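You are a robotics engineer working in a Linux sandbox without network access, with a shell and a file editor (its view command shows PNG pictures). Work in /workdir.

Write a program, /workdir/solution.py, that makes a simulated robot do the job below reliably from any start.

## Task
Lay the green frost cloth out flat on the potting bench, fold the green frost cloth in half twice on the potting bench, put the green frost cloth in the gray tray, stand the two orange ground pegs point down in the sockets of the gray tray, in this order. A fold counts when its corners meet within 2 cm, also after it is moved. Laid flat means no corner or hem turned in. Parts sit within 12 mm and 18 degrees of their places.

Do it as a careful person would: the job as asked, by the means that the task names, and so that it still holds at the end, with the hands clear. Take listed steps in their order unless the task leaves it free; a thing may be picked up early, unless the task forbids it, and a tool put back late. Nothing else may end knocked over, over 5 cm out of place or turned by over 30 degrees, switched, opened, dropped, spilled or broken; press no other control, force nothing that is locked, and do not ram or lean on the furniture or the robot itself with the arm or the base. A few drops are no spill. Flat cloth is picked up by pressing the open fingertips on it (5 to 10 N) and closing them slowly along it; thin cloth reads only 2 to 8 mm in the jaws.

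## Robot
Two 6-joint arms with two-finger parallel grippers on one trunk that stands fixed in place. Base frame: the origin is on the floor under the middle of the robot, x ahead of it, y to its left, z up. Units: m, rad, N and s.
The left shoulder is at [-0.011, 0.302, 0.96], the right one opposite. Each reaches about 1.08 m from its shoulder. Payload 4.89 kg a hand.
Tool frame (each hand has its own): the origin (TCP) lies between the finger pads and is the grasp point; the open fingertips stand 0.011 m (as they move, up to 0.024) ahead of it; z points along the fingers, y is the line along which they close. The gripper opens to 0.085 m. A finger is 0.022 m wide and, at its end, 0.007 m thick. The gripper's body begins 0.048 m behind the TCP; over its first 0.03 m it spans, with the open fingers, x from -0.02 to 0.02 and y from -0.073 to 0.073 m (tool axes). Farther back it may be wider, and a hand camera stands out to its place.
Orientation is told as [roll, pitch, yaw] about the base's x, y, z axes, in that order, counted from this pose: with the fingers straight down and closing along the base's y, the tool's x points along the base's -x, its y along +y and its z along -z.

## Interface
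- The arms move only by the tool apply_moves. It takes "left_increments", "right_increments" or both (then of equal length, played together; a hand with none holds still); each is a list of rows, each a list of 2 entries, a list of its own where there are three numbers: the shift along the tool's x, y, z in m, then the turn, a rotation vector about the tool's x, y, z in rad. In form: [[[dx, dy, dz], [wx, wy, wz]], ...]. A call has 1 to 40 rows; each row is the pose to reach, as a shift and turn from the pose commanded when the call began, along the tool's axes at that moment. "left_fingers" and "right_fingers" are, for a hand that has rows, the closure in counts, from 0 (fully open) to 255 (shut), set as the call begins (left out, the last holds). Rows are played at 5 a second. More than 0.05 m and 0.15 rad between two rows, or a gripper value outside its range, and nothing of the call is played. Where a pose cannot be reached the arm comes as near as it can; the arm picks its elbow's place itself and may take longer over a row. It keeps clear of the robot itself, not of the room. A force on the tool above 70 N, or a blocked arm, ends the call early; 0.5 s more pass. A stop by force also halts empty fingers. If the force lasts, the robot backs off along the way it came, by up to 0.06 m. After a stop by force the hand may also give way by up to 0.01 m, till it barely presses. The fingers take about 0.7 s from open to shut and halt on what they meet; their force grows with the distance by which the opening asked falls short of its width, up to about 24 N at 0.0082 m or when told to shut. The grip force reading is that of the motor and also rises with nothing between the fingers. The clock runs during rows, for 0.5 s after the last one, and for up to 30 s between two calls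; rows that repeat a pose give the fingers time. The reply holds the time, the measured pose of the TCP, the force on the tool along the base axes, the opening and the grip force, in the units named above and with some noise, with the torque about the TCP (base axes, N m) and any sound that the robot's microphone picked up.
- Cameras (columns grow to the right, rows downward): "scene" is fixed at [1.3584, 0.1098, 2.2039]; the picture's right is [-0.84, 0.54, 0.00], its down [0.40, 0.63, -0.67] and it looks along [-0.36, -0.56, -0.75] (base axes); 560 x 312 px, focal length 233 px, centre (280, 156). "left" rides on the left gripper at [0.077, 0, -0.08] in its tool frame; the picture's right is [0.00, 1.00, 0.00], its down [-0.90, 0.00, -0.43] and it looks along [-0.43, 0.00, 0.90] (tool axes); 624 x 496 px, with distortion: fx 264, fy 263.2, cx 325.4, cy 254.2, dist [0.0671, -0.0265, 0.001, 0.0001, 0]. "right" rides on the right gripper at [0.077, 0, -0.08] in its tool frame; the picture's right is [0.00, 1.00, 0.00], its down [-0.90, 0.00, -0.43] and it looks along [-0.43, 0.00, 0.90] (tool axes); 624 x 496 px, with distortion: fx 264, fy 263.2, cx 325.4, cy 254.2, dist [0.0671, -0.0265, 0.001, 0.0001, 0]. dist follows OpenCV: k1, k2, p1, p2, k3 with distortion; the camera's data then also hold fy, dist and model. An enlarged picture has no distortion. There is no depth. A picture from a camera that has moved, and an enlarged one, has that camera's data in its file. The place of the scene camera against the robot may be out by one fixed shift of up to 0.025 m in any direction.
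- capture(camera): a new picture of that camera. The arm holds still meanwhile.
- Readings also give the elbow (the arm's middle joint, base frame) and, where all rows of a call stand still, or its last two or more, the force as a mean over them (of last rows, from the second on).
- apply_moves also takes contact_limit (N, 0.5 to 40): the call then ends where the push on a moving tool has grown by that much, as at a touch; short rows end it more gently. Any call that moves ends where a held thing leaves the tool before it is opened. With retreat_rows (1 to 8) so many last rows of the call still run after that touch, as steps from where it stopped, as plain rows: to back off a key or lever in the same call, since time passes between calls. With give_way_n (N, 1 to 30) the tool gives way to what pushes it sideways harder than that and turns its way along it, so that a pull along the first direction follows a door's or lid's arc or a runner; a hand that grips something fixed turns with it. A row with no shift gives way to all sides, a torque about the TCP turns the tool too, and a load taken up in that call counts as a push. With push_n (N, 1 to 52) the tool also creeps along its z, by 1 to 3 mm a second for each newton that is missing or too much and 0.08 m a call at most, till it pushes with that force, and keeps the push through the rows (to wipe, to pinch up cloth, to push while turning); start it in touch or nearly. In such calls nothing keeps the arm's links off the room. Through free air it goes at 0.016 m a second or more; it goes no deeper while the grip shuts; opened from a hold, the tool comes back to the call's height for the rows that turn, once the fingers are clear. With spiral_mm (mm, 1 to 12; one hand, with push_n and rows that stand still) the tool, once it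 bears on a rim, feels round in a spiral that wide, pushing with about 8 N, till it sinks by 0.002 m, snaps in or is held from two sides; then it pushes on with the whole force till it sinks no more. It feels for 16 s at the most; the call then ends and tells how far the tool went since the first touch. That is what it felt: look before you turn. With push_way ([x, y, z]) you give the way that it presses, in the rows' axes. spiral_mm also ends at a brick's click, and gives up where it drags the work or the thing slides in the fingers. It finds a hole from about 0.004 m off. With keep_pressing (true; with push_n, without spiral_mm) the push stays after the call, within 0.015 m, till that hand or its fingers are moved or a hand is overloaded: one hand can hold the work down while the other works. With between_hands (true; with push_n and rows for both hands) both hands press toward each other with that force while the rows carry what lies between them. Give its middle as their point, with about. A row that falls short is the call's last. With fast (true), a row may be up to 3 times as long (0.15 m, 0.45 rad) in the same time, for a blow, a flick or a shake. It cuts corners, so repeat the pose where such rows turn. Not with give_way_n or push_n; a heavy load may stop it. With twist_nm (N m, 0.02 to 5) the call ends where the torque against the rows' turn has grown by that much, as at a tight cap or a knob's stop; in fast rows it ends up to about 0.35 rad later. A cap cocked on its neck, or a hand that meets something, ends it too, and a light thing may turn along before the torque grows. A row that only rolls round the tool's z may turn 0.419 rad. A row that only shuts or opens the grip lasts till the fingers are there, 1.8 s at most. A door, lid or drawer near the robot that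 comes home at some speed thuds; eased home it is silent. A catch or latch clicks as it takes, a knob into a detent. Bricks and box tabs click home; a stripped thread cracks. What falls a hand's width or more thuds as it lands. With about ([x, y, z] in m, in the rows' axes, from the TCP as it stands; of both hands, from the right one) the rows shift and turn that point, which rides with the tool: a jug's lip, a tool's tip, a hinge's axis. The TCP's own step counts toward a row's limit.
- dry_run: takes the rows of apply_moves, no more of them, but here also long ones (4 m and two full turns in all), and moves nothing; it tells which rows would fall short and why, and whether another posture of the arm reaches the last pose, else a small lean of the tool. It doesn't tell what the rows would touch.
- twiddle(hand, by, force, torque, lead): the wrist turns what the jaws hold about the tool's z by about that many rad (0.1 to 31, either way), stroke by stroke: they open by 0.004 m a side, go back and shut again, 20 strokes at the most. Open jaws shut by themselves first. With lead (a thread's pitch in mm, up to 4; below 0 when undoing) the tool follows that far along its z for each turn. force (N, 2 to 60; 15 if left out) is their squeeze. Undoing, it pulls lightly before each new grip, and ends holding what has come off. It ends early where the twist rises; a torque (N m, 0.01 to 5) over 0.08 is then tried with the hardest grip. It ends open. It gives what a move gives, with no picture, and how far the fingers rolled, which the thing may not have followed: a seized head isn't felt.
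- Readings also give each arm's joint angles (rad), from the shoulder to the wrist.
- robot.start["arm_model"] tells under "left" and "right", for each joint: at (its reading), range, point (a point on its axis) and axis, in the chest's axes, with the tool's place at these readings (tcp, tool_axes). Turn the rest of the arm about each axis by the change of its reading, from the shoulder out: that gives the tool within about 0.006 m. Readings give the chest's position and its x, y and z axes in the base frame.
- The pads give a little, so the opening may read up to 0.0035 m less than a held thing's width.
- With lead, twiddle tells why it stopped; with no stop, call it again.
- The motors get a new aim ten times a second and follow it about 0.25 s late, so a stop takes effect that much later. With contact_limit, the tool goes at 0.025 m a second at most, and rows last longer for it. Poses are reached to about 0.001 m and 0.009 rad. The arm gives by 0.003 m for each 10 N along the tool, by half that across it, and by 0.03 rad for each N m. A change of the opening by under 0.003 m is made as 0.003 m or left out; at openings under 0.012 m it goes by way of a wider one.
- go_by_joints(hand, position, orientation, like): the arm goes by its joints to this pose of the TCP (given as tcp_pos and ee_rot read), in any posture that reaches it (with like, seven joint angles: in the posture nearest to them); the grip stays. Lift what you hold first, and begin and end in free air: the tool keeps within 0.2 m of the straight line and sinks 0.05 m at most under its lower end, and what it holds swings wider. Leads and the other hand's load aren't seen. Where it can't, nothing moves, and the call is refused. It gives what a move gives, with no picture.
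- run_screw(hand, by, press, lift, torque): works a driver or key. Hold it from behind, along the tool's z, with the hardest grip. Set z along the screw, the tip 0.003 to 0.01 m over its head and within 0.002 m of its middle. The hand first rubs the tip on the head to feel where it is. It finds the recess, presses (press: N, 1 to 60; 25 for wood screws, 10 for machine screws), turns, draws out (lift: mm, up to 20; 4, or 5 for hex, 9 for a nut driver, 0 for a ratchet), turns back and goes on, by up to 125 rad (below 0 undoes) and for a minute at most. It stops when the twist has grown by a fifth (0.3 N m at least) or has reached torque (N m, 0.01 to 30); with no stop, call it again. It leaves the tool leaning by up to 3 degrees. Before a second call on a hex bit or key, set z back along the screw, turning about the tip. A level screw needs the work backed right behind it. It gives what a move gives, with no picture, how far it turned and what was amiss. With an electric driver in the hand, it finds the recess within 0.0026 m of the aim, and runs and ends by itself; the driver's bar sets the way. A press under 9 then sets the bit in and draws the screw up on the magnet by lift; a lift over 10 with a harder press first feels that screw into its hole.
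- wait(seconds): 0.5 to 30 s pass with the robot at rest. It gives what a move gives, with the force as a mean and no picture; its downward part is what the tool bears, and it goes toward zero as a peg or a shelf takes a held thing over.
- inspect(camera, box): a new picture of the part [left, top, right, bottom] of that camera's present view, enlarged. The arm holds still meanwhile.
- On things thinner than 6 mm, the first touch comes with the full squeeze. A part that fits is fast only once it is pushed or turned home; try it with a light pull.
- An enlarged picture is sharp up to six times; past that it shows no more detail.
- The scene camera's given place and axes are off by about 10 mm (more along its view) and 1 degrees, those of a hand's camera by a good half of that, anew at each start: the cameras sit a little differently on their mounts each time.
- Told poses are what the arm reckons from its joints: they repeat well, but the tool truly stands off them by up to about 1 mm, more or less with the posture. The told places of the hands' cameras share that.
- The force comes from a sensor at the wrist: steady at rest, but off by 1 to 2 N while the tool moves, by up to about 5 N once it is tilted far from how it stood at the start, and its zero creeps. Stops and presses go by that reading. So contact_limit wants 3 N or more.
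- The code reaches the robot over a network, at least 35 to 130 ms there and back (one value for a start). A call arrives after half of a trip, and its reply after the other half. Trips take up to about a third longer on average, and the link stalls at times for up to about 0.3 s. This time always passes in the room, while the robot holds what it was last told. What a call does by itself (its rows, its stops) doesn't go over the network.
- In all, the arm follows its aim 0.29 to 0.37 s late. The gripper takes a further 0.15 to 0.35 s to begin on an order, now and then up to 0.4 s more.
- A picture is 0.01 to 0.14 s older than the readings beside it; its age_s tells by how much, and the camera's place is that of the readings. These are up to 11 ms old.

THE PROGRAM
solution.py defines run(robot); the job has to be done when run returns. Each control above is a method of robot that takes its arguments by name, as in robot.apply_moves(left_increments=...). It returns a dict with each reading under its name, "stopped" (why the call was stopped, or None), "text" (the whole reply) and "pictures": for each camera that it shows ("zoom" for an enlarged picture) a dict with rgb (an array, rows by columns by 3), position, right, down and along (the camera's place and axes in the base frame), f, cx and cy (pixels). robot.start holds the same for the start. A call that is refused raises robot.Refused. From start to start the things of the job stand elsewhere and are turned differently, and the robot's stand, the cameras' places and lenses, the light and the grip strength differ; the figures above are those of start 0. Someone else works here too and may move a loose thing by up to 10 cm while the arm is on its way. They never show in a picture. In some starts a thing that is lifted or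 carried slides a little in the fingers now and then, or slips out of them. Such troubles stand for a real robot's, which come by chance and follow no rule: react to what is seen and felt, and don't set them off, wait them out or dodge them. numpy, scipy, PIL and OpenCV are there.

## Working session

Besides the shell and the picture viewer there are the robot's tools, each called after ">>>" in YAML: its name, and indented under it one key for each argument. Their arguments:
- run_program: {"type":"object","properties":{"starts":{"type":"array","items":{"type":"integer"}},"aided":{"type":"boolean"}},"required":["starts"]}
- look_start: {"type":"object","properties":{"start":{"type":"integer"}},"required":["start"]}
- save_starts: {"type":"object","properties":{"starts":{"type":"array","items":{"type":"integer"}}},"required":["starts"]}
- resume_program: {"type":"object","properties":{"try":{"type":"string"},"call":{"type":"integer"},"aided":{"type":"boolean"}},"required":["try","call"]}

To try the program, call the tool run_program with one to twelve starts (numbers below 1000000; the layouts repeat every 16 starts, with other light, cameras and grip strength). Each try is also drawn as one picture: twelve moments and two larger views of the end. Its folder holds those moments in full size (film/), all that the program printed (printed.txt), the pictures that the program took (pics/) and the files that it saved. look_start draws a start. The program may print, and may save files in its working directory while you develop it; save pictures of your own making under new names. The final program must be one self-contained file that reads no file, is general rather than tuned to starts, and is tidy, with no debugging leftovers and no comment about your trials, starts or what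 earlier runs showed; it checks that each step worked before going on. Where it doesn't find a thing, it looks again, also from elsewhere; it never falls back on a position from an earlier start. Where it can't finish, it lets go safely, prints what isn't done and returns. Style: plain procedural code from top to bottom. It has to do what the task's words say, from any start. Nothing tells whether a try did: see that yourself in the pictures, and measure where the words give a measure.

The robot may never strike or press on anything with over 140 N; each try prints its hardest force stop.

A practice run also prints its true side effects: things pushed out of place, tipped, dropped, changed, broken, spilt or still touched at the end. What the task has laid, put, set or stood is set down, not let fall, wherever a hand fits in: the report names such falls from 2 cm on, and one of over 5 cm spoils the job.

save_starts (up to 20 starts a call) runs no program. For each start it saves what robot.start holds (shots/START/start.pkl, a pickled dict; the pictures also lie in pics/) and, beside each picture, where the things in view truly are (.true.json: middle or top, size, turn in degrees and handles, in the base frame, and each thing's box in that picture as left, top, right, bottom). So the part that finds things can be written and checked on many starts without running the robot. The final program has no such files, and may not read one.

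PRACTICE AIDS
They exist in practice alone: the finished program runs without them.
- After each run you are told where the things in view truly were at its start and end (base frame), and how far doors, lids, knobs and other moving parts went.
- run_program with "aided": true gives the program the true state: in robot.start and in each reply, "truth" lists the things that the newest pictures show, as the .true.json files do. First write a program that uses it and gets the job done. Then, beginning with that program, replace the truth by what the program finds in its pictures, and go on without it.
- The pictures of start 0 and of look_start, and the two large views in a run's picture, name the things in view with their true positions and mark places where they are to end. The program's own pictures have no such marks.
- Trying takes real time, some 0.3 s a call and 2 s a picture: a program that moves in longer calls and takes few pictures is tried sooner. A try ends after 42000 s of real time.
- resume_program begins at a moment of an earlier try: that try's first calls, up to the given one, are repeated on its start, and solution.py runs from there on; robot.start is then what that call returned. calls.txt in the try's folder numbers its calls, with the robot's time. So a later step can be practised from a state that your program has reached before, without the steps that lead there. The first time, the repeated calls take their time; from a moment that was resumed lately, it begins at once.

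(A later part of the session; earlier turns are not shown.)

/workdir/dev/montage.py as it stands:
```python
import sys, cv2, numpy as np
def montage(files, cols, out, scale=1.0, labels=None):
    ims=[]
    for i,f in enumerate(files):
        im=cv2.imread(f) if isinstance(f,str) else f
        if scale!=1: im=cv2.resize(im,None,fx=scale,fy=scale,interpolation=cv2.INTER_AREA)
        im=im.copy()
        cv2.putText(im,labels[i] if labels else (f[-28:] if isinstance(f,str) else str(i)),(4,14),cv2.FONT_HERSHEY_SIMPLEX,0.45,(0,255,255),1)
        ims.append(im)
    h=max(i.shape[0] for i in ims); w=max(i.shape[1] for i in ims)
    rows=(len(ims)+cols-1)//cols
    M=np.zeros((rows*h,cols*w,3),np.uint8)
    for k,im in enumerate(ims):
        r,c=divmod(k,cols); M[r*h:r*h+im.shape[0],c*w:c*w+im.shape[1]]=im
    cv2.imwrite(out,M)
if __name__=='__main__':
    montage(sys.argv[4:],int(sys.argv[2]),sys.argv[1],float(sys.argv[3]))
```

>>> run_program:
  starts: [2,4,7,11]
  aided: true

```text
start 2: the program ran to its end; ended at 26 s after 14 calls; force stops 0; side effects: none; picture: runs/003_start2/film.png
truly, at the start (base frame, m): green frost cloth middle [0.59, -0.19, 0.827], its own corners [[0.567, -0.079, 0.801], [0.491, -0.189, 0.806], [0.673, -0.289, 0.801], [0.718, -0.173, 0.801]], 21% lying open; potting bench top [1.01, 0.41, 0.8], turned -90.0 degrees; gray tray top [0.764, 0.25, 0.817], turned -90.0 degrees; orange ground peg middle [0.537, 0.318, 0.82], turned 180.0 degrees; orange ground peg middle [0.537, 0.182, 0.82], turned 0.0 degrees; frost kit board middle [0.712, 0.25, 0.806], turned -90.0 degrees; gray tray middle [0.751, 0.25, 0.838], turned -90.0 degrees
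truly, at the end (base frame, m): green frost cloth middle [0.712, -0.164, 0.811], its own corners [[0.705, -0.147, 0.801], [0.558, 0.068, 0.813], [0.809, -0.244, 0.801], [0.799, -0.418, 0.801]], 48% lying open; potting bench top [1.01, 0.41, 0.8], turned -90.0 degrees; gray tray top [0.764, 0.25, 0.817], turned -90.0 degrees; orange ground peg middle [0.537, 0.318, 0.82], turned 180.0 degrees; orange ground peg middle [0.537, 0.182, 0.82], turned 0.0 degrees; frost kit board middle [0.712, 0.25, 0.806], turned -90.0 degrees; gray tray middle [0.751, 0.25, 0.838], turned -90.0 degrees
start t 1.3 wall 2 open 0.21 top 0.884 corners [[-0.197, -0.329, 0.001], [-0.273, -0.439, 0.006], [-0.091, -0.539, 0.001], [-0.046, -0.423, 0.001]] sides [0.178, 0.134, 0.208, 0.124] {}
  stopped apply_moves stopped in row 2 (right hand): the force on the tool changed by as much as was asked; the commanded pose now lies on the row's line, as far along as the tool got
touch t 6.0 right [0.5057, -0.1889, 0.8256] F [0.4, -1.0, 0.8] open 0.0413 gf 0.2 wall 13
pinch t 8.3 right [0.5058, -0.189, 0.8263] F [-1.1, -1.3, 8.6] open 0.0019 gf 30.4 wall 24
lift t 13.1 right [0.8434, -0.349, 1.4179] F [-2.0, -0.2, -0.9] open 0.0019 gf 29.4 wall 47
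hang t 14.6 wall 54 open 0.15 top 1.434 corners [[0.113, -0.605, 0.294], [0.095, -0.598, 0.634], [0.099, -0.607, 0.212], [0.047, -0.551, 0.095]] sides [0.217, 0.341, 0.422, 0.14] {}
[ 0.079  -0.5991  0.6178]
laid t 26.4 wall 91 open 0.48 top 0.843 corners [[-0.059, -0.397, 0.001], [-0.206, -0.182, 0.013], [0.045, -0.494, 0.001], [0.035, -0.668, 0.001]] sides [0.287, 0.261, 0.401, 0.174] {}

start 4: the program ran to its end; ended at 26 s after 14 calls; force stops 0; side effects: none; picture: runs/003_start4/film.png
truly, at the start (base frame, m): green frost cloth middle [0.629, -0.268, 0.825], its own corners [[0.604, -0.145, 0.801], [0.53, -0.251, 0.806], [0.702, -0.376, 0.801], [0.691, -0.293, 0.84]], 23% lying open; potting bench top [0.96, 0.36, 0.8], turned -90.0 degrees; gray tray top [0.714, 0.2, 0.817], turned -90.0 degrees; orange ground peg middle [0.487, 0.268, 0.82], turned 180.0 degrees; orange ground peg middle [0.487, 0.132, 0.82], turned 0.0 degrees; small spray bottle trigger middle [0.78, -0.614, 0.98], turned to -0.0 degrees (shut 0.0, open 20.0); small spray bottle middle [0.77, -0.585, 0.912], turned 110.0 degrees; frost kit board middle [0.662, 0.2, 0.806], turned -90.0 degrees; gray tray middle [0.701, 0.2, 0.838], turned -90.0 degrees
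truly, at the end (base frame, m): green frost cloth middle [0.657, -0.212, 0.813], its own corners [[0.679, -0.242, 0.803], [0.493, 0.014, 0.801], [0.783, -0.268, 0.801], [0.716, -0.428, 0.801]], 40% lying open; potting bench top [0.96, 0.36, 0.8], turned -90.0 degrees; gray tray top [0.714, 0.2, 0.817], turned -90.0 degrees; orange ground peg middle [0.487, 0.268, 0.82], turned 180.0 degrees; orange ground peg middle [0.487, 0.132, 0.82], turned 0.0 degrees; frost kit board middle [0.662, 0.2, 0.806], turned -90.0 degrees; gray tray middle [0.701, 0.2, 0.838], turned -90.0 degrees
truly, parts that move: small spray bottle trigger turns from 0 (shut) to 20 (open) degrees: -0 at the start, -0 to -0 on the way, -0 at the end
start t 1.7 wall 2 open 0.23 top 0.883 corners [[-0.11, -0.345, 0.001], [-0.184, -0.451, 0.006], [-0.012, -0.576, 0.001], [-0.023, -0.493, 0.04]] sides [0.176, 0.129, 0.213, 0.092] {}
  stopped apply_moves stopped in row 3 (right hand): the force on the tool changed by as much as was asked; the commanded pose now lies on the row's line, as far along as the tool got
touch t 6.5 right [0.5444, -0.2524, 0.8243] F [-0.3, -0.4, 2.2] open 0.0422 gf 0.7 wall 13
pinch t 8.8 right [0.5452, -0.2528, 0.8262] F [0.8, -1.0, 6.7] open 0.0023 gf 34.5 wall 25
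lift t 13.1 right [0.7976, -0.3989, 1.4159] F [-0.9, -0.4, -1.7] open 0.0019 gf 34.9 wall 45
hang t 14.7 wall 53 open 0.17 top 1.424 corners [[0.122, -0.619, 0.291], [0.103, -0.598, 0.601], [0.14, -0.622, 0.201], [0.033, -0.599, 0.075]] sides [0.234, 0.311, 0.402, 0.167] {}
[ 0.0834 -0.5988  0.616 ]
laid t 26.3 wall 91 open 0.4 top 0.84 corners [[-0.035, -0.442, 0.003], [-0.221, -0.186, 0.001], [0.069, -0.468, 0.001], [0.002, -0.628, 0.001]] sides [0.19, 0.316, 0.405, 0.173] {}

start 7: the program ran to its end; ended at 27 s after 14 calls; force stops 0; side effects: none; picture: runs/003_start7/film.png
truly, at the start (base frame, m): green frost cloth middle [0.577, -0.203, 0.823], its own corners [[0.554, -0.091, 0.801], [0.471, -0.19, 0.806], [0.66, -0.313, 0.801], [0.695, -0.164, 0.801]], 23% lying open; gray tray top [0.714, 0.2, 0.817], turned -90.0 degrees; orange ground peg middle [0.487, 0.268, 0.82], turned 180.0 degrees; orange ground peg middle [0.487, 0.132, 0.82], turned 0.0 degrees; frost kit board middle [0.662, 0.2, 0.806], turned -90.0 degrees; gray tray middle [0.701, 0.2, 0.838], turned -90.0 degrees; small spray bottle middle [0.77, -0.585, 0.912], turned 110.0 degrees
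truly, at the end (base frame, m): green frost cloth middle [0.667, -0.212, 0.81], its own corners [[0.685, -0.238, 0.801], [0.501, 0.011, 0.801], [0.722, -0.295, 0.801], [0.837, -0.427, 0.802]], 51% lying open; potting bench top [0.96, 0.36, 0.8], turned -90.0 degrees; gray tray top [0.714, 0.2, 0.817], turned -90.0 degrees; orange ground peg middle [0.487, 0.268, 0.82], turned 180.0 degrees; orange ground peg middle [0.487, 0.132, 0.82], turned 0.0 degrees; frost kit board middle [0.662, 0.2, 0.806], turned -90.0 degrees; gray tray middle [0.701, 0.2, 0.838], turned -90.0 degrees
start t 1.7 wall 3 open 0.23 top 0.88 corners [[-0.16, -0.291, 0.001], [-0.243, -0.39, 0.006], [-0.054, -0.513, 0.001], [-0.019, -0.364, 0.001]] sides [0.159, 0.129, 0.226, 0.153] {}
  stopped apply_moves stopped in row 2 (right hand): the force on the tool changed by as much as was asked; the commanded pose now lies on the row's line, as far along as the tool got
touch t 6.5 right [0.4851, -0.1918, 0.826] F [-0.2, -0.1, 0.2] open 0.042 gf 0.6 wall 15
pinch t 8.6 right [0.4863, -0.191, 0.8318] F [1.3, 2.4, 9.1] open 0.002 gf 32.4 wall 25
lift t 13.4 right [0.7951, -0.3995, 1.4164] F [-1.6, 1.0, -1.0] open 0.0015 gf 32.5 wall 45
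hang t 15.0 wall 52 open 0.15 top 1.42 corners [[0.13, -0.594, 0.282], [0.115, -0.588, 0.603], [0.112, -0.588, 0.187], [0.177, -0.646, 0.065]] sides [0.228, 0.321, 0.416, 0.15] {}
[ 0.0809 -0.5992  0.6161]
laid t 26.7 wall 87 open 0.51 top 0.839 corners [[-0.029, -0.438, 0.001], [-0.213, -0.189, 0.001], [0.008, -0.495, 0.001], [0.123, -0.627, 0.002]] sides [0.243, 0.31, 0.377, 0.175] {}

start 11: the program ran to its end; ended at 28 s after 14 calls; force stops 0; side effects: none; picture: runs/003_start11/film.png
truly, at the start (base frame, m): green frost cloth middle [0.374, -0.087, 0.828], its own corners [[0.309, 0.017, 0.801], [0.263, -0.108, 0.814], [0.476, -0.192, 0.801], [0.367, -0.023, 0.859]], 17% lying open; potting bench top [0.76, 0.46, 0.8], turned -90.0 degrees; gray tray top [0.514, 0.3, 0.817], turned -90.0 degrees; orange ground peg middle [0.287, 0.368, 0.82], turned 180.0 degrees; orange ground peg middle [0.287, 0.232, 0.82], turned 0.0 degrees; pouch top middle [0.819, 0.343, 0.927]; gray tray middle [0.501, 0.3, 0.838], turned -90.0 degrees; small spray bottle middle [0.57, -0.485, 0.912], turned 110.0 degrees; mycorrhizae pouch middle [0.759, 0.378, 0.854], turned -121.0 degrees; frost kit board middle [0.462, 0.3, 0.806], turned -90.0 degrees; ball of twine middle [0.612, 0.514, 0.835], turned -90.0 degrees; potting scoop middle [0.5, 0.57, 0.821], turned -80.0 degrees
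truly, at the end (base frame, m): green frost cloth middle [0.472, -0.073, 0.812], its own corners [[0.484, -0.159, 0.805], [0.27, 0.102, 0.832], [0.482, -0.183, 0.801], [0.651, -0.179, 0.801]], 40% lying open; potting bench top [0.76, 0.46, 0.8], turned -90.0 degrees; gray tray top [0.514, 0.3, 0.817], turned -90.0 degrees; orange ground peg middle [0.287, 0.368, 0.82], turned 180.0 degrees; orange ground peg middle [0.287, 0.232, 0.82], turned 0.0 degrees; pouch top middle [0.819, 0.343, 0.927]; gray tray middle [0.501, 0.3, 0.838], turned -90.0 degrees; mycorrhizae pouch middle [0.759, 0.378, 0.854], turned -121.0 degrees; frost kit board middle [0.462, 0.3, 0.806], turned -90.0 degrees; ball of twine middle [0.612, 0.514, 0.835], turned -90.0 degrees; potting scoop middle [0.5, 0.57, 0.821], turned -80.0 degrees
start t 1.8 wall 3 open 0.17 top 0.896 corners [[-0.205, -0.283, 0.001], [-0.251, -0.408, 0.014], [-0.038, -0.492, 0.001], [-0.147, -0.323, 0.059]] sides [0.091, 0.134, 0.229, 0.209] {}
  stopped apply_moves stopped in row 3 (right hand): the force on the tool changed by as much as was asked; the commanded pose now lies on the row's line, as far along as the tool got
touch t 6.5 right [0.2774, -0.1046, 0.8265] F [-0.6, -0.2, 2.4] open 0.0411 gf 0.1 wall 15
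pinch t 8.9 right [0.278, -0.1043, 0.8275] F [1.1, 0.5, 6.8] open 0.0022 gf 30.6 wall 28
lift t 13.7 right [0.5965, -0.2964, 1.4175] F [1.5, 1.9, -2.4] open 0.0022 gf 30.6 wall 52
hang t 15.2 wall 61 open 0.14 top 1.414 corners [[0.141, -0.681, 0.279], [0.101, -0.597, 0.606], [0.079, -0.602, 0.227], [0.148, -0.532, 0.07]] sides [0.257, 0.34, 0.38, 0.185] {}
[ 0.0825 -0.5964  0.6174]
laid t 27.3 wall 108 open 0.4 top 0.848 corners [[-0.03, -0.459, 0.005], [-0.244, -0.198, 0.032], [-0.032, -0.483, 0.001], [0.137, -0.479, 0.001]] sides [0.168, 0.339, 0.357, 0.169] {}
```

```bash
cd /workdir; ls runs; for d in $(ls -d runs/* | tail -4); do echo $d; cat $d/printed.txt | cut -c1-260; done; python3 dev/montage.py dev/m.png 4 0.75 $(for d in $(ls -d runs/* | tail -4); do ls $d/pics/*zoom.png; done)
```

```text
002_start2
003_start11
003_start2
003_start4
003_start7
runs/003_start11
start t 1.8 wall 3 open 0.17 top 0.896 corners [[-0.205, -0.283, 0.001], [-0.251, -0.408, 0.014], [-0.038, -0.492, 0.001], [-0.147, -0.323, 0.059]] sides [0.091, 0.134, 0.229, 0.209] {}
  stopped apply_moves stopped in row 3 (right hand): the force on the tool changed by as much as was asked; the commanded pose now lies on the row's line, as far along as the tool got
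touch t 6.5 right [0.2774, -0.1046, 0.8265] F [-0.6, -0.2, 2.4] open 0.0411 gf 0.1 wall 15
pinch t 8.9 right [0.278, -0.1043, 0.8275] F [1.1, 0.5, 6.8] open 0.0022 gf 30.6 wall 28
lift t 13.7 right [0.5965, -0.2964, 1.4175] F [1.5, 1.9, -2.4] open 0.0022 gf 30.6 wall 52
hang t 15.2 wall 61 open 0.14 top 1.414 corners [[0.141, -0.681, 0.279], [0.101, -0.597, 0.606], [0.079, -0.602, 0.227], [0.148, -0.532, 0.07]] sides [0.257, 0.34, 0.38, 0.185] {}
[ 0.0825 -0.5964  0.6174]
laid t 27.3 wall 108 open 0.4 top 0.848 corners [[-0.03, -0.459, 0.005], [-0.244, -0.198, 0.032], [-0.032, -0.483, 0.001], [0.137, -0.479, 0.001]] sides [0.168, 0.339, 0.357, 0.169] {}
runs/003_start2
start t 1.3 wall 2 open 0.21 top 0.884 corners [[-0.197, -0.329, 0.001], [-0.273, -0.439, 0.006], [-0.091, -0.539, 0.001], [-0.046, -0.423, 0.001]] sides [0.178, 0.134, 0.208, 0.124] {}
  stopped apply_moves stopped in row 2 (right hand): the force on the tool changed by as much as was asked; the commanded pose now lies on the row's line, as far along as the tool got
touch t 6.0 right [0.5057, -0.1889, 0.8256] F [0.4, -1.0, 0.8] open 0.0413 gf 0.2 wall 13
pinch t 8.3 right [0.5058, -0.189, 0.8263] F [-1.1, -1.3, 8.6] open 0.0019 gf 30.4 wall 24
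lift t 13.1 right [0.8434, -0.349, 1.4179] F [-2.0, -0.2, -0.9] open 0.0019 gf 29.4 wall 47
hang t 14.6 wall 54 open 0.15 top 1.434 corners [[0.113, -0.605, 0.294], [0.095, -0.598, 0.634], [0.099, -0.607, 0.212], [0.047, -0.551, 0.095]] sides [0.217, 0.341, 0.422, 0.14] {}
[ 0.079  -0.5991  0.6178]
laid t 26.4 wall 91 open 0.48 top 0.843 corners [[-0.059, -0.397, 0.001], [-0.206, -0.182, 0.013], [0.045, -0.494, 0.001], [0.035, -0.668, 0.001]] sides [0.287, 0.261, 0.401, 0.174] {}
runs/003_start4
start t 1.7 wall 2 open 0.23 top 0.883 corners [[-0.11, -0.345, 0.001], [-0.184, -0.451, 0.006], [-0.012, -0.576, 0.001], [-0.023, -0.493, 0.04]] sides [0.176, 0.129, 0.213, 0.092] {}
  stopped apply_moves stopped in row 3 (right hand): the force on the tool changed by as much as was asked; the commanded pose now lies on the row's line, as far along as the tool got
touch t 6.5 right [0.5444, -0.2524, 0.8243] F [-0.3, -0.4, 2.2] open 0.0422 gf 0.7 wall 13
pinch t 8.8 right [0.5452, -0.2528, 0.8262] F [0.8, -1.0, 6.7] open 0.0023 gf 34.5 wall 25
lift t 13.1 right [0.7976, -0.3989, 1.4159] F [-0.9, -0.4, -1.7] open 0.0019 gf 34.9 wall 45
hang t 14.7 wall 53 open 0.17 top 1.424 corners [[0.122, -0.619, 0.291], [0.103, -0.598, 0.601], [0.14, -0.622, 0.201], [0.033, -0.599, 0.075]] sides [0.234, 0.311, 0.402, 0.167] {}
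[ 0.0834 -0.5988  0.616 ]
laid t 26.3 wall 91 open 0.4 top 0.84 corners [[-0.035, -0.442, 0.003], [-0.221, -0.186, 0.001], [0.069, -0.468, 0.001], [0.002, -0.628, 0.001]] sides [0.19, 0.316, 0.405, 0.173] {}
runs/003_start7
start t 1.7 wall 3 open 0.23 top 0.88 corners [[-0.16, -0.291, 0.001], [-0.243, -0.39, 0.006], [-0.054, -0.513, 0.001], [-0.019, -0.364, 0.001]] sides [0.159, 0.129, 0.226, 0.153] {}
  stopped apply_moves stopped in row 2 (right hand): the force on the tool changed by as much as was asked; the commanded pose now lies on the row's line, as far along as the tool got
touch t 6.5 right [0.4851, -0.1918, 0.826] F [-0.2, -0.1, 0.2] open 0.042 gf 0.6 wall 15
pinch t 8.6 right [0.4863, -0.191, 0.8318] F [1.3, 2.4, 9.1] open 0.002 gf 32.4 wall 25
lift t 13.4 right [0.7951, -0.3995, 1.4164] F [-1.6, 1.0, -1.0] open 0.0015 gf 32.5 wall 45
hang t 15.0 wall 52 open 0.15 top 1.42 corners [[0.13, -0.594, 0.282], [0.115, -0.588, 0.603], [0.112, -0.588, 0.187], [0.177, -0.646, 0.065]] sides [0.228, 0.321, 0.416, 0.15] {}
[ 0.0809 -0.5992  0.6161]
laid t 26.7 wall 87 open 0.51 top 0.839 corners [[-0.029, -0.438, 0.001], [-0.213, -0.189, 0.001], [0.008, -0.495, 0.001], [0.123, -0.627, 0.002]] sides [0.243, 0.31, 0.377, 0.175] {}
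```

View /workdir/dev/m.png

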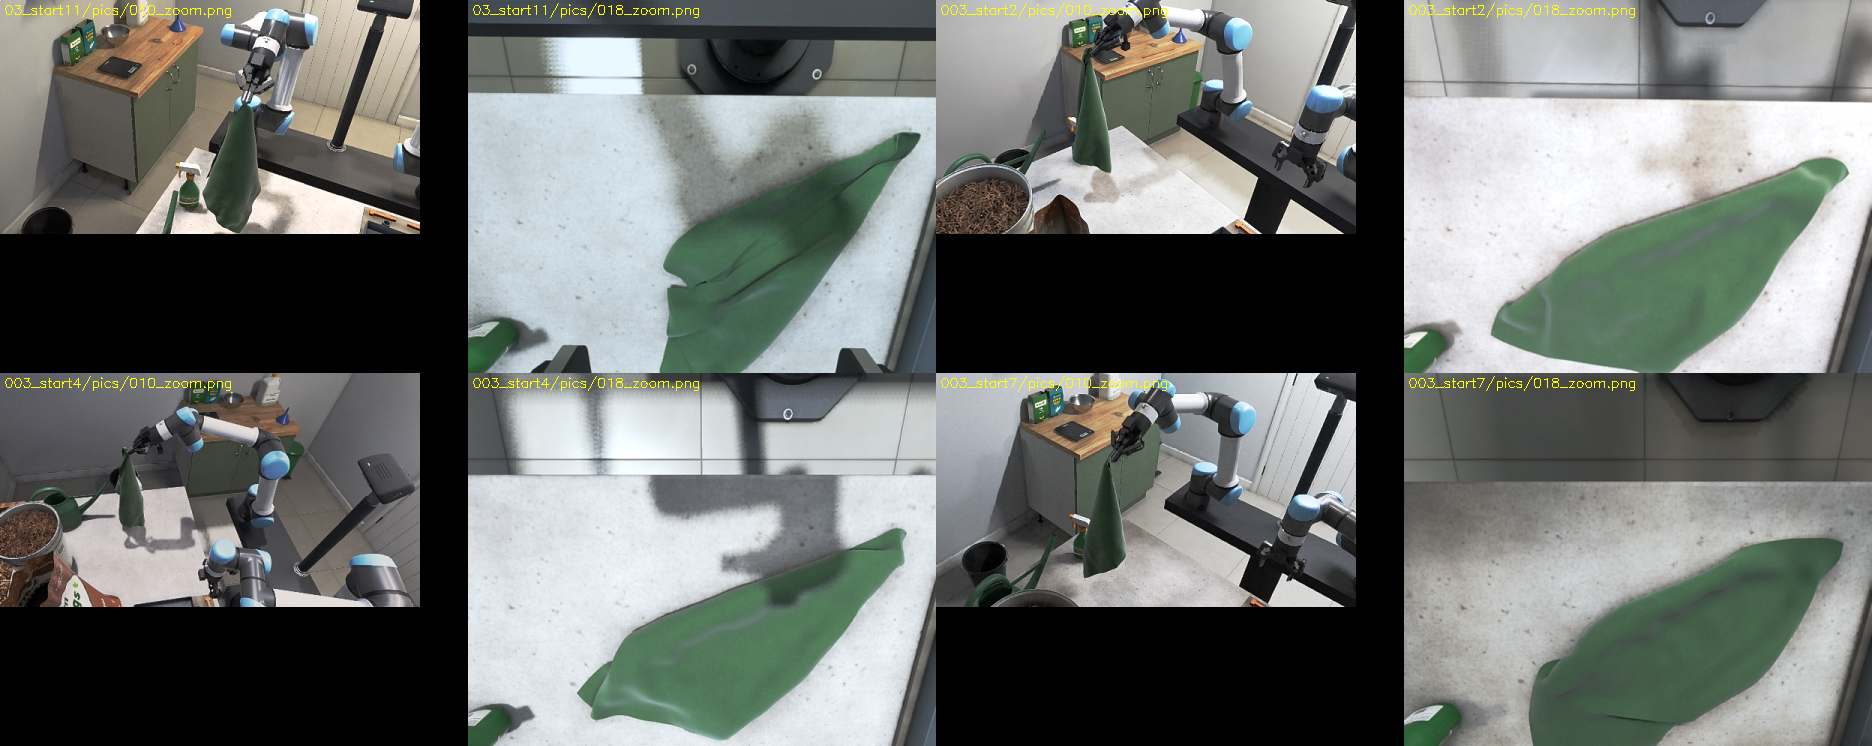

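```bash
cd /workdir
cat > dev/lib1.py <<'E'
import numpy as np, cv2, time, pickle, os
from scipy.spatial.transform import Rotation as Rot
R0 = np.diag([-1.0, 1.0, -1.0])
S = {}
def log(*a):
    with open('log.txt', 'a') as f: print('%6.1f %4.0f' % (S['last']['time'], time.time()-S['t0']), *a, file=f)
def call(name, **kw):
    r = getattr(S['robot'], name)(**kw)
    if 'left_tcp_pos' in r: S['last'] = r
    if r.get('stopped') and 'as much as was asked' not in r['stopped']: log('  stopped', name, r['stopped'])
    return r
def pose(h):
    r = S['last']
    return np.array(r[h+'_tcp_pos']), Rot.from_euler('xyz', r[h+'_ee_rot']).as_matrix() @ R0
def base(h): return np.array([0.06, 0.42 if h == 'left' else -0.42, 0.96])
def stretch(h, p, R):
    w = p - 0.242*R[:, 2] - base(h); off = -0.134 if h == 'left' else 0.134
    az = np.arctan2(w[1], w[0]) - np.arcsin(np.clip(off/np.hypot(w[0], w[1]), -1, 1))
    n = np.array([-np.sin(az), np.cos(az), 0]); a = np.cross(R[:, 2], n); a /= np.linalg.norm(a)
    return np.linalg.norm(w - off*n - 0.1*a), az
def ori(yaw=0, tilt=0):
    return Rot.from_euler('yz', [-tilt, yaw]).as_matrix() @ R0
def leaned(h, p, yaw, tilt):
    R = ori(yaw, tilt); az = stretch(h, p, ori())[1]; n = np.array([-np.sin(az), np.cos(az), 0])
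    best = None
    for lean in np.arange(0, 1.6, 0.02):
        Q = Rot.from_rotvec(-lean*n).as_matrix() @ R; s = stretch(h, p, Q)[0]
        if best is None or s < best[0]: best = (s, Q, lean)
        if s < 0.805: break
    return best[1], best[2], best[0]
def W(x, y, z):
    return np.array([*(S['o'] + S['M'] @ [x, y]), 0.8+z])
def B(p):
    p = np.array(p); return np.array([*(S['M'].T @ (p[:2]-S['o'])), p[2]-0.8])
def at(h, q):
    p = W(*q[:3]); return p, leaned(h, p, q[3]+S['a'], q[4])[0]
def go(step=0.045, fingers=None, turn=0.13, settle=0, **kw):
    """left=[(x,y,z,yaw,tilt),...] right=[...] in bench frame; None keeps"""
    ways = {h: kw.pop(h) for h in ('left', 'right') if h in kw}
    rows = {h: [] for h in ways}
    for i in range(len(next(iter(ways.values())))):
        seg = {}
        for h in ways:
            a = S['aim'][h]; w = list(ways[h][i]) + [None]*(5-len(ways[h][i]))
            b = np.array([a[j] if v is None else v for j, v in enumerate(w)], float)
            seg[h] = (a, b); S['aim'][h] = b
        n = int(np.ceil(max(1e-6, *[max(np.linalg.norm((b-a)[:3])/step, np.linalg.norm((b-a)[3:])/turn) for a, b in seg.values()])))
        for k in range(1, n+1):
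            for h, (a, b) in seg.items(): rows[h].append(at(h, a+(b-a)*k/n))
    prev = {h: pose(h) for h in ways}; out = {h: [] for h in ways}
    for i in range(len(next(iter(rows.values())))):
        d = {h: (rows[h][i][0]-prev[h][0], Rot.from_matrix(prev[h][1].T @ rows[h][i][1]).as_rotvec()) for h in ways}
        n = int(np.ceil(max(1e-6, *[max(np.linalg.norm(s)/(0.148 if kw.get('fast') else 0.0495), np.linalg.norm(w)/(0.44 if kw.get('fast') else 0.148)) for s, w in d.values()])))
        for h in ways:
            out[h] += [(prev[h][0]+d[h][0]*k/n, prev[h][1] @ Rot.from_rotvec(d[h][1]*k/n).as_matrix()) for k in range(1, n+1)]
            prev[h] = rows[h][i]
    for h in ways: out[h] += [out[h][-1]]*settle
    N = len(next(iter(out.values()))); i = 0
    while i < N:
        a = {}; m = 40
        for h in ways:
            p0, Ra = pose(h)
            inc = [[(Ra.T @ (p-p0)).tolist(), Rot.from_matrix(Ra.T @ R).as_rotvec().tolist()] for p, R in out[h][i:i+38]]
            if i: inc = [[(np.array(inc[0][0])/2).tolist(), (np.array(inc[0][1])/2).tolist()]] + inc
            a[h+'_increments'] = inc
            if fingers is not None: a[h+'_fingers'] = int(fingers)
        r = call('apply_moves', **a, **kw); i += 38
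        if r['stopped']: break
    for h in ways:
        e = B(pose(h)[0])
        if r['stopped']: S['aim'][h][:3] = e
        elif np.linalg.norm(e-S['aim'][h][:3]) > 0.006: log('  short', h, e.round(3), S['aim'][h].round(3))
    return r
def hold(h, n=1, fingers=None, **kw):
    a = {}
    for k in ([h] if isinstance(h, str) else h):
        a[k+'_increments'] = [[[0,0,0],[0,0,0]]]*n
        if fingers is not None: a[k+'_fingers'] = int(fingers)
    return call('apply_moves', **a, **kw)
def brief(h, tag=''):
    r = S['last']
    log(tag, h, B(r[h+'_tcp_pos']).round(4), 'F', r[h+'_force'], 'open', r[h+'_opening'])
def cloth(r=None):
    for x in (r or S['last']).get('truth') or []:
        if x['name'] == 'green frost cloth': return x
def thing(name, r=None):
    for x in (r or S['robot'].start)['truth']:
        if x['name'] == name: return x
def begin(robot):
    S['robot'] = robot; S['last'] = robot.start; S['t0'] = time.time()
    S['n'] = int(os.getcwd().split('start')[-1].split('_')[0])
    t = thing('gray tray')
    if t is None: t = thing('gray tray', robot.capture(camera='scene'))
    a = np.radians(t['yaw']+90)
    S['o'] = np.array(t['top'][:2]); S['a'] = a
    S['M'] = np.array([[np.cos(a), -np.sin(a)], [np.sin(a), np.cos(a)]])
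    S['aim'] = {h: np.array([*B(pose(h)[0]), S['last'][h+'_ee_rot'][2]-a, 0]) for h in ('left', 'right')}
    S['home'] = {h: S['aim'][h].copy() for h in S['aim']}
def report(tag, r=None):
    c = cloth(r)
    if c is None: log(tag, 'no truth'); return
    k = np.array([B(p) for p in c['own_corners']])
    log(tag, 'open', c['lies_open'], 'top', c['top_z'], (k*1000).round().astype(int).tolist(), 'sides', np.linalg.norm(k-np.roll(k,1,0),axis=1).round(3).tolist(), {a:b for a,b in c.items() if a not in ('name','centre','corners','top_z','own_corners','lies_open')} or '')
    return k
def save(tag, p):
    S['k'] = S.get('k', 0) + 1
    cv2.imwrite('%02d_%s.jpg' % (S['k'], tag), p['rgb'][..., ::-1], [cv2.IMWRITE_JPEG_QUALITY, 92])
def look(tag):
    go(right=[(-0.13, -0.43, 0.42, 0, 0)], fingers=0)
    r = call('inspect', camera='right', box=[120, 0, 530, 326]); save(tag, r['pictures']['zoom'])
    return report(tag, r)
def scene(tag, z=0.15, half=0.42):
    c = S['robot'].start['pictures']['scene']; d = W(-0.08, -0.42, z) - c['position']; D = d @ c['along']
    u = c['cx'] + c['f']*(d @ c['right'])/D; v = c['cy'] + c['f']*(d @ c['down'])/D; s = c['f']*half/D
    r = call('inspect', camera='scene', box=[int(max(0, u-1.3*s)), int(max(0, v-s)), int(min(560, u+1.3*s)), int(min(312, v+s))]); save(tag, r['pictures']['zoom'])
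    return report(tag, r)
def wrap(a): return (a + np.pi) % (2*np.pi) - np.pi
def pinch_pose(h, x, y, close, free=1.0):
    """yaw and tilt that reach; close: direction (angle, bench frame) along which the fingers close"""
    p = W(x, y, 0.05); az = stretch(h, p, ori())[1] - S['a']; best = None
    for side in (0, np.pi):
        for dy in np.arange(-1.5, 1.51, 0.1):
            yaw = az + wrap(close - np.pi/2 + side + dy - az)
            if abs(yaw-az) > 2.8: continue
            for tilt in np.arange(-0.8, 0.56, 0.1):
                cost = abs(dy)/free + abs(tilt) + 0.1*abs(yaw-az)
                if (best is None or cost < best[0]) and stretch(h, p, ori(yaw+S['a'], tilt))[0] < 0.803: best = (cost, yaw, tilt)
    return best[1:] if best else (az, 0.5)
def pinch(h, x, y, close, fingers=130, n=4, force=7, free=1.0):
    yaw, tilt = pinch_pose(h, x, y, close, free)
    off = ori(yaw, tilt)[:2, 2]*0.022; x, y = x-off[0], y-off[1]
    go(**{h: [(x, y, 0.12, yaw, tilt), (x, y, 0.036)]}, fingers=fingers)
    go(**{h: [(x, y, 0.0)]}, step=0.01, contact_limit=4)
    z = S['aim'][h][2]
    hold(h, n, fingers=255, push_n=force); brief(h, 'pinch yaw %.2f tilt %.2f touch %.4f' % (yaw, tilt, z))
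    S['aim'][h][:3] = B(pose(h)[0])
def ang(d): return np.arctan2(d[1], d[0])
def unit(d): return np.array(d)/np.linalg.norm(d)
E
cat > dev/e3.py <<'E'
def run(robot):
    begin(robot)
    k = look('start'); c = B(thing('green frost cloth')['centre'])
    d = unit((c-k[1])[:2]); g = k[1][:2] + 0.015*d
    pinch('right', g[0], g[1], ang(d))
    go(right=[(g[0], g[1], 0.2), (-0.2, -0.26, 0.58)], settle=3)
    go(right=[(-0.2, -0.26, 0.54), (0.08, -0.58, 0.10), (0.11, -0.63, 0.06)], step=0.035)
    k = scene('kite', 0.0)
    d = unit((k[1]-k[3])[:2]); g = k[3][:2] + 0.015*d
    pinch('left', g[0], g[1], ang(d))
    L = S['aim']['left'][:2].copy(); Rr = S['aim']['right'][:2].copy()
    u = unit([0.34, -0.42]); v = np.array([0.42, 0.34])/0.54; mid = np.array([-0.08, -0.41])
    m0 = mid - 0.2*v; half = 0.235
    go(left=[(*L, 0.1), (*(m0-half*u), 0.33)], right=[(*Rr, 0.12), (*(m0+half*u), 0.33)])
    go(left=[(*(m0-0.28*u), 0.33)], right=[(*(m0+0.28*u), 0.33)], step=0.008, contact_limit=3)
    brief('left', 'taut'); brief('right', 'taut')
    half = np.linalg.norm((S['aim']['left']-S['aim']['right'])[:2])/2 - 0.003; log('half', half)
    scene('tent', 0.2)
    m1 = mid + 0.03*v
    go(left=[(*(m0-half*u), 0.30), (*(m1-half*u), 0.035)], right=[(*(m0+half*u), 0.30), (*(m1+half*u), 0.035)], step=0.03)
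    hold(['left', 'right'], 2, fingers=100)
    go(left=[(None, None, 0.15), S['home']['left']], right=[(None, None, 0.15), (None, None, 0.3)])
    k = look('tri')
E
cat dev/lib1.py dev/e3.py > solution.py
cat > dev/show.py <<'E'
import sys, glob, os, re
sys.path.insert(0,'/workdir/dev')
from montage import montage
# show.py RUN pattern cols scale [starts]
run, pat, cols, sc = sys.argv[1], sys.argv[2], int(sys.argv[3]), float(sys.argv[4])
ds = sorted(glob.glob('/workdir/runs/%s_start*' % run), key=lambda d:int(re.search(r'start(\d+)',d).group(1)))
if len(sys.argv) > 5: ds = [d for d in ds if re.search(r'start(\d+)',d).group(1) in sys.argv[5].split(',')]
fs = [f for d in ds for f in sorted(glob.glob(d+'/*.jpg')) if re.search(pat, os.path.basename(f))]
montage(fs, cols, '/workdir/dev/m.png', sc, [f.split('_start')[1][:-4] for f in fs]); print(len(fs))
E
```

```text
(no output)
```

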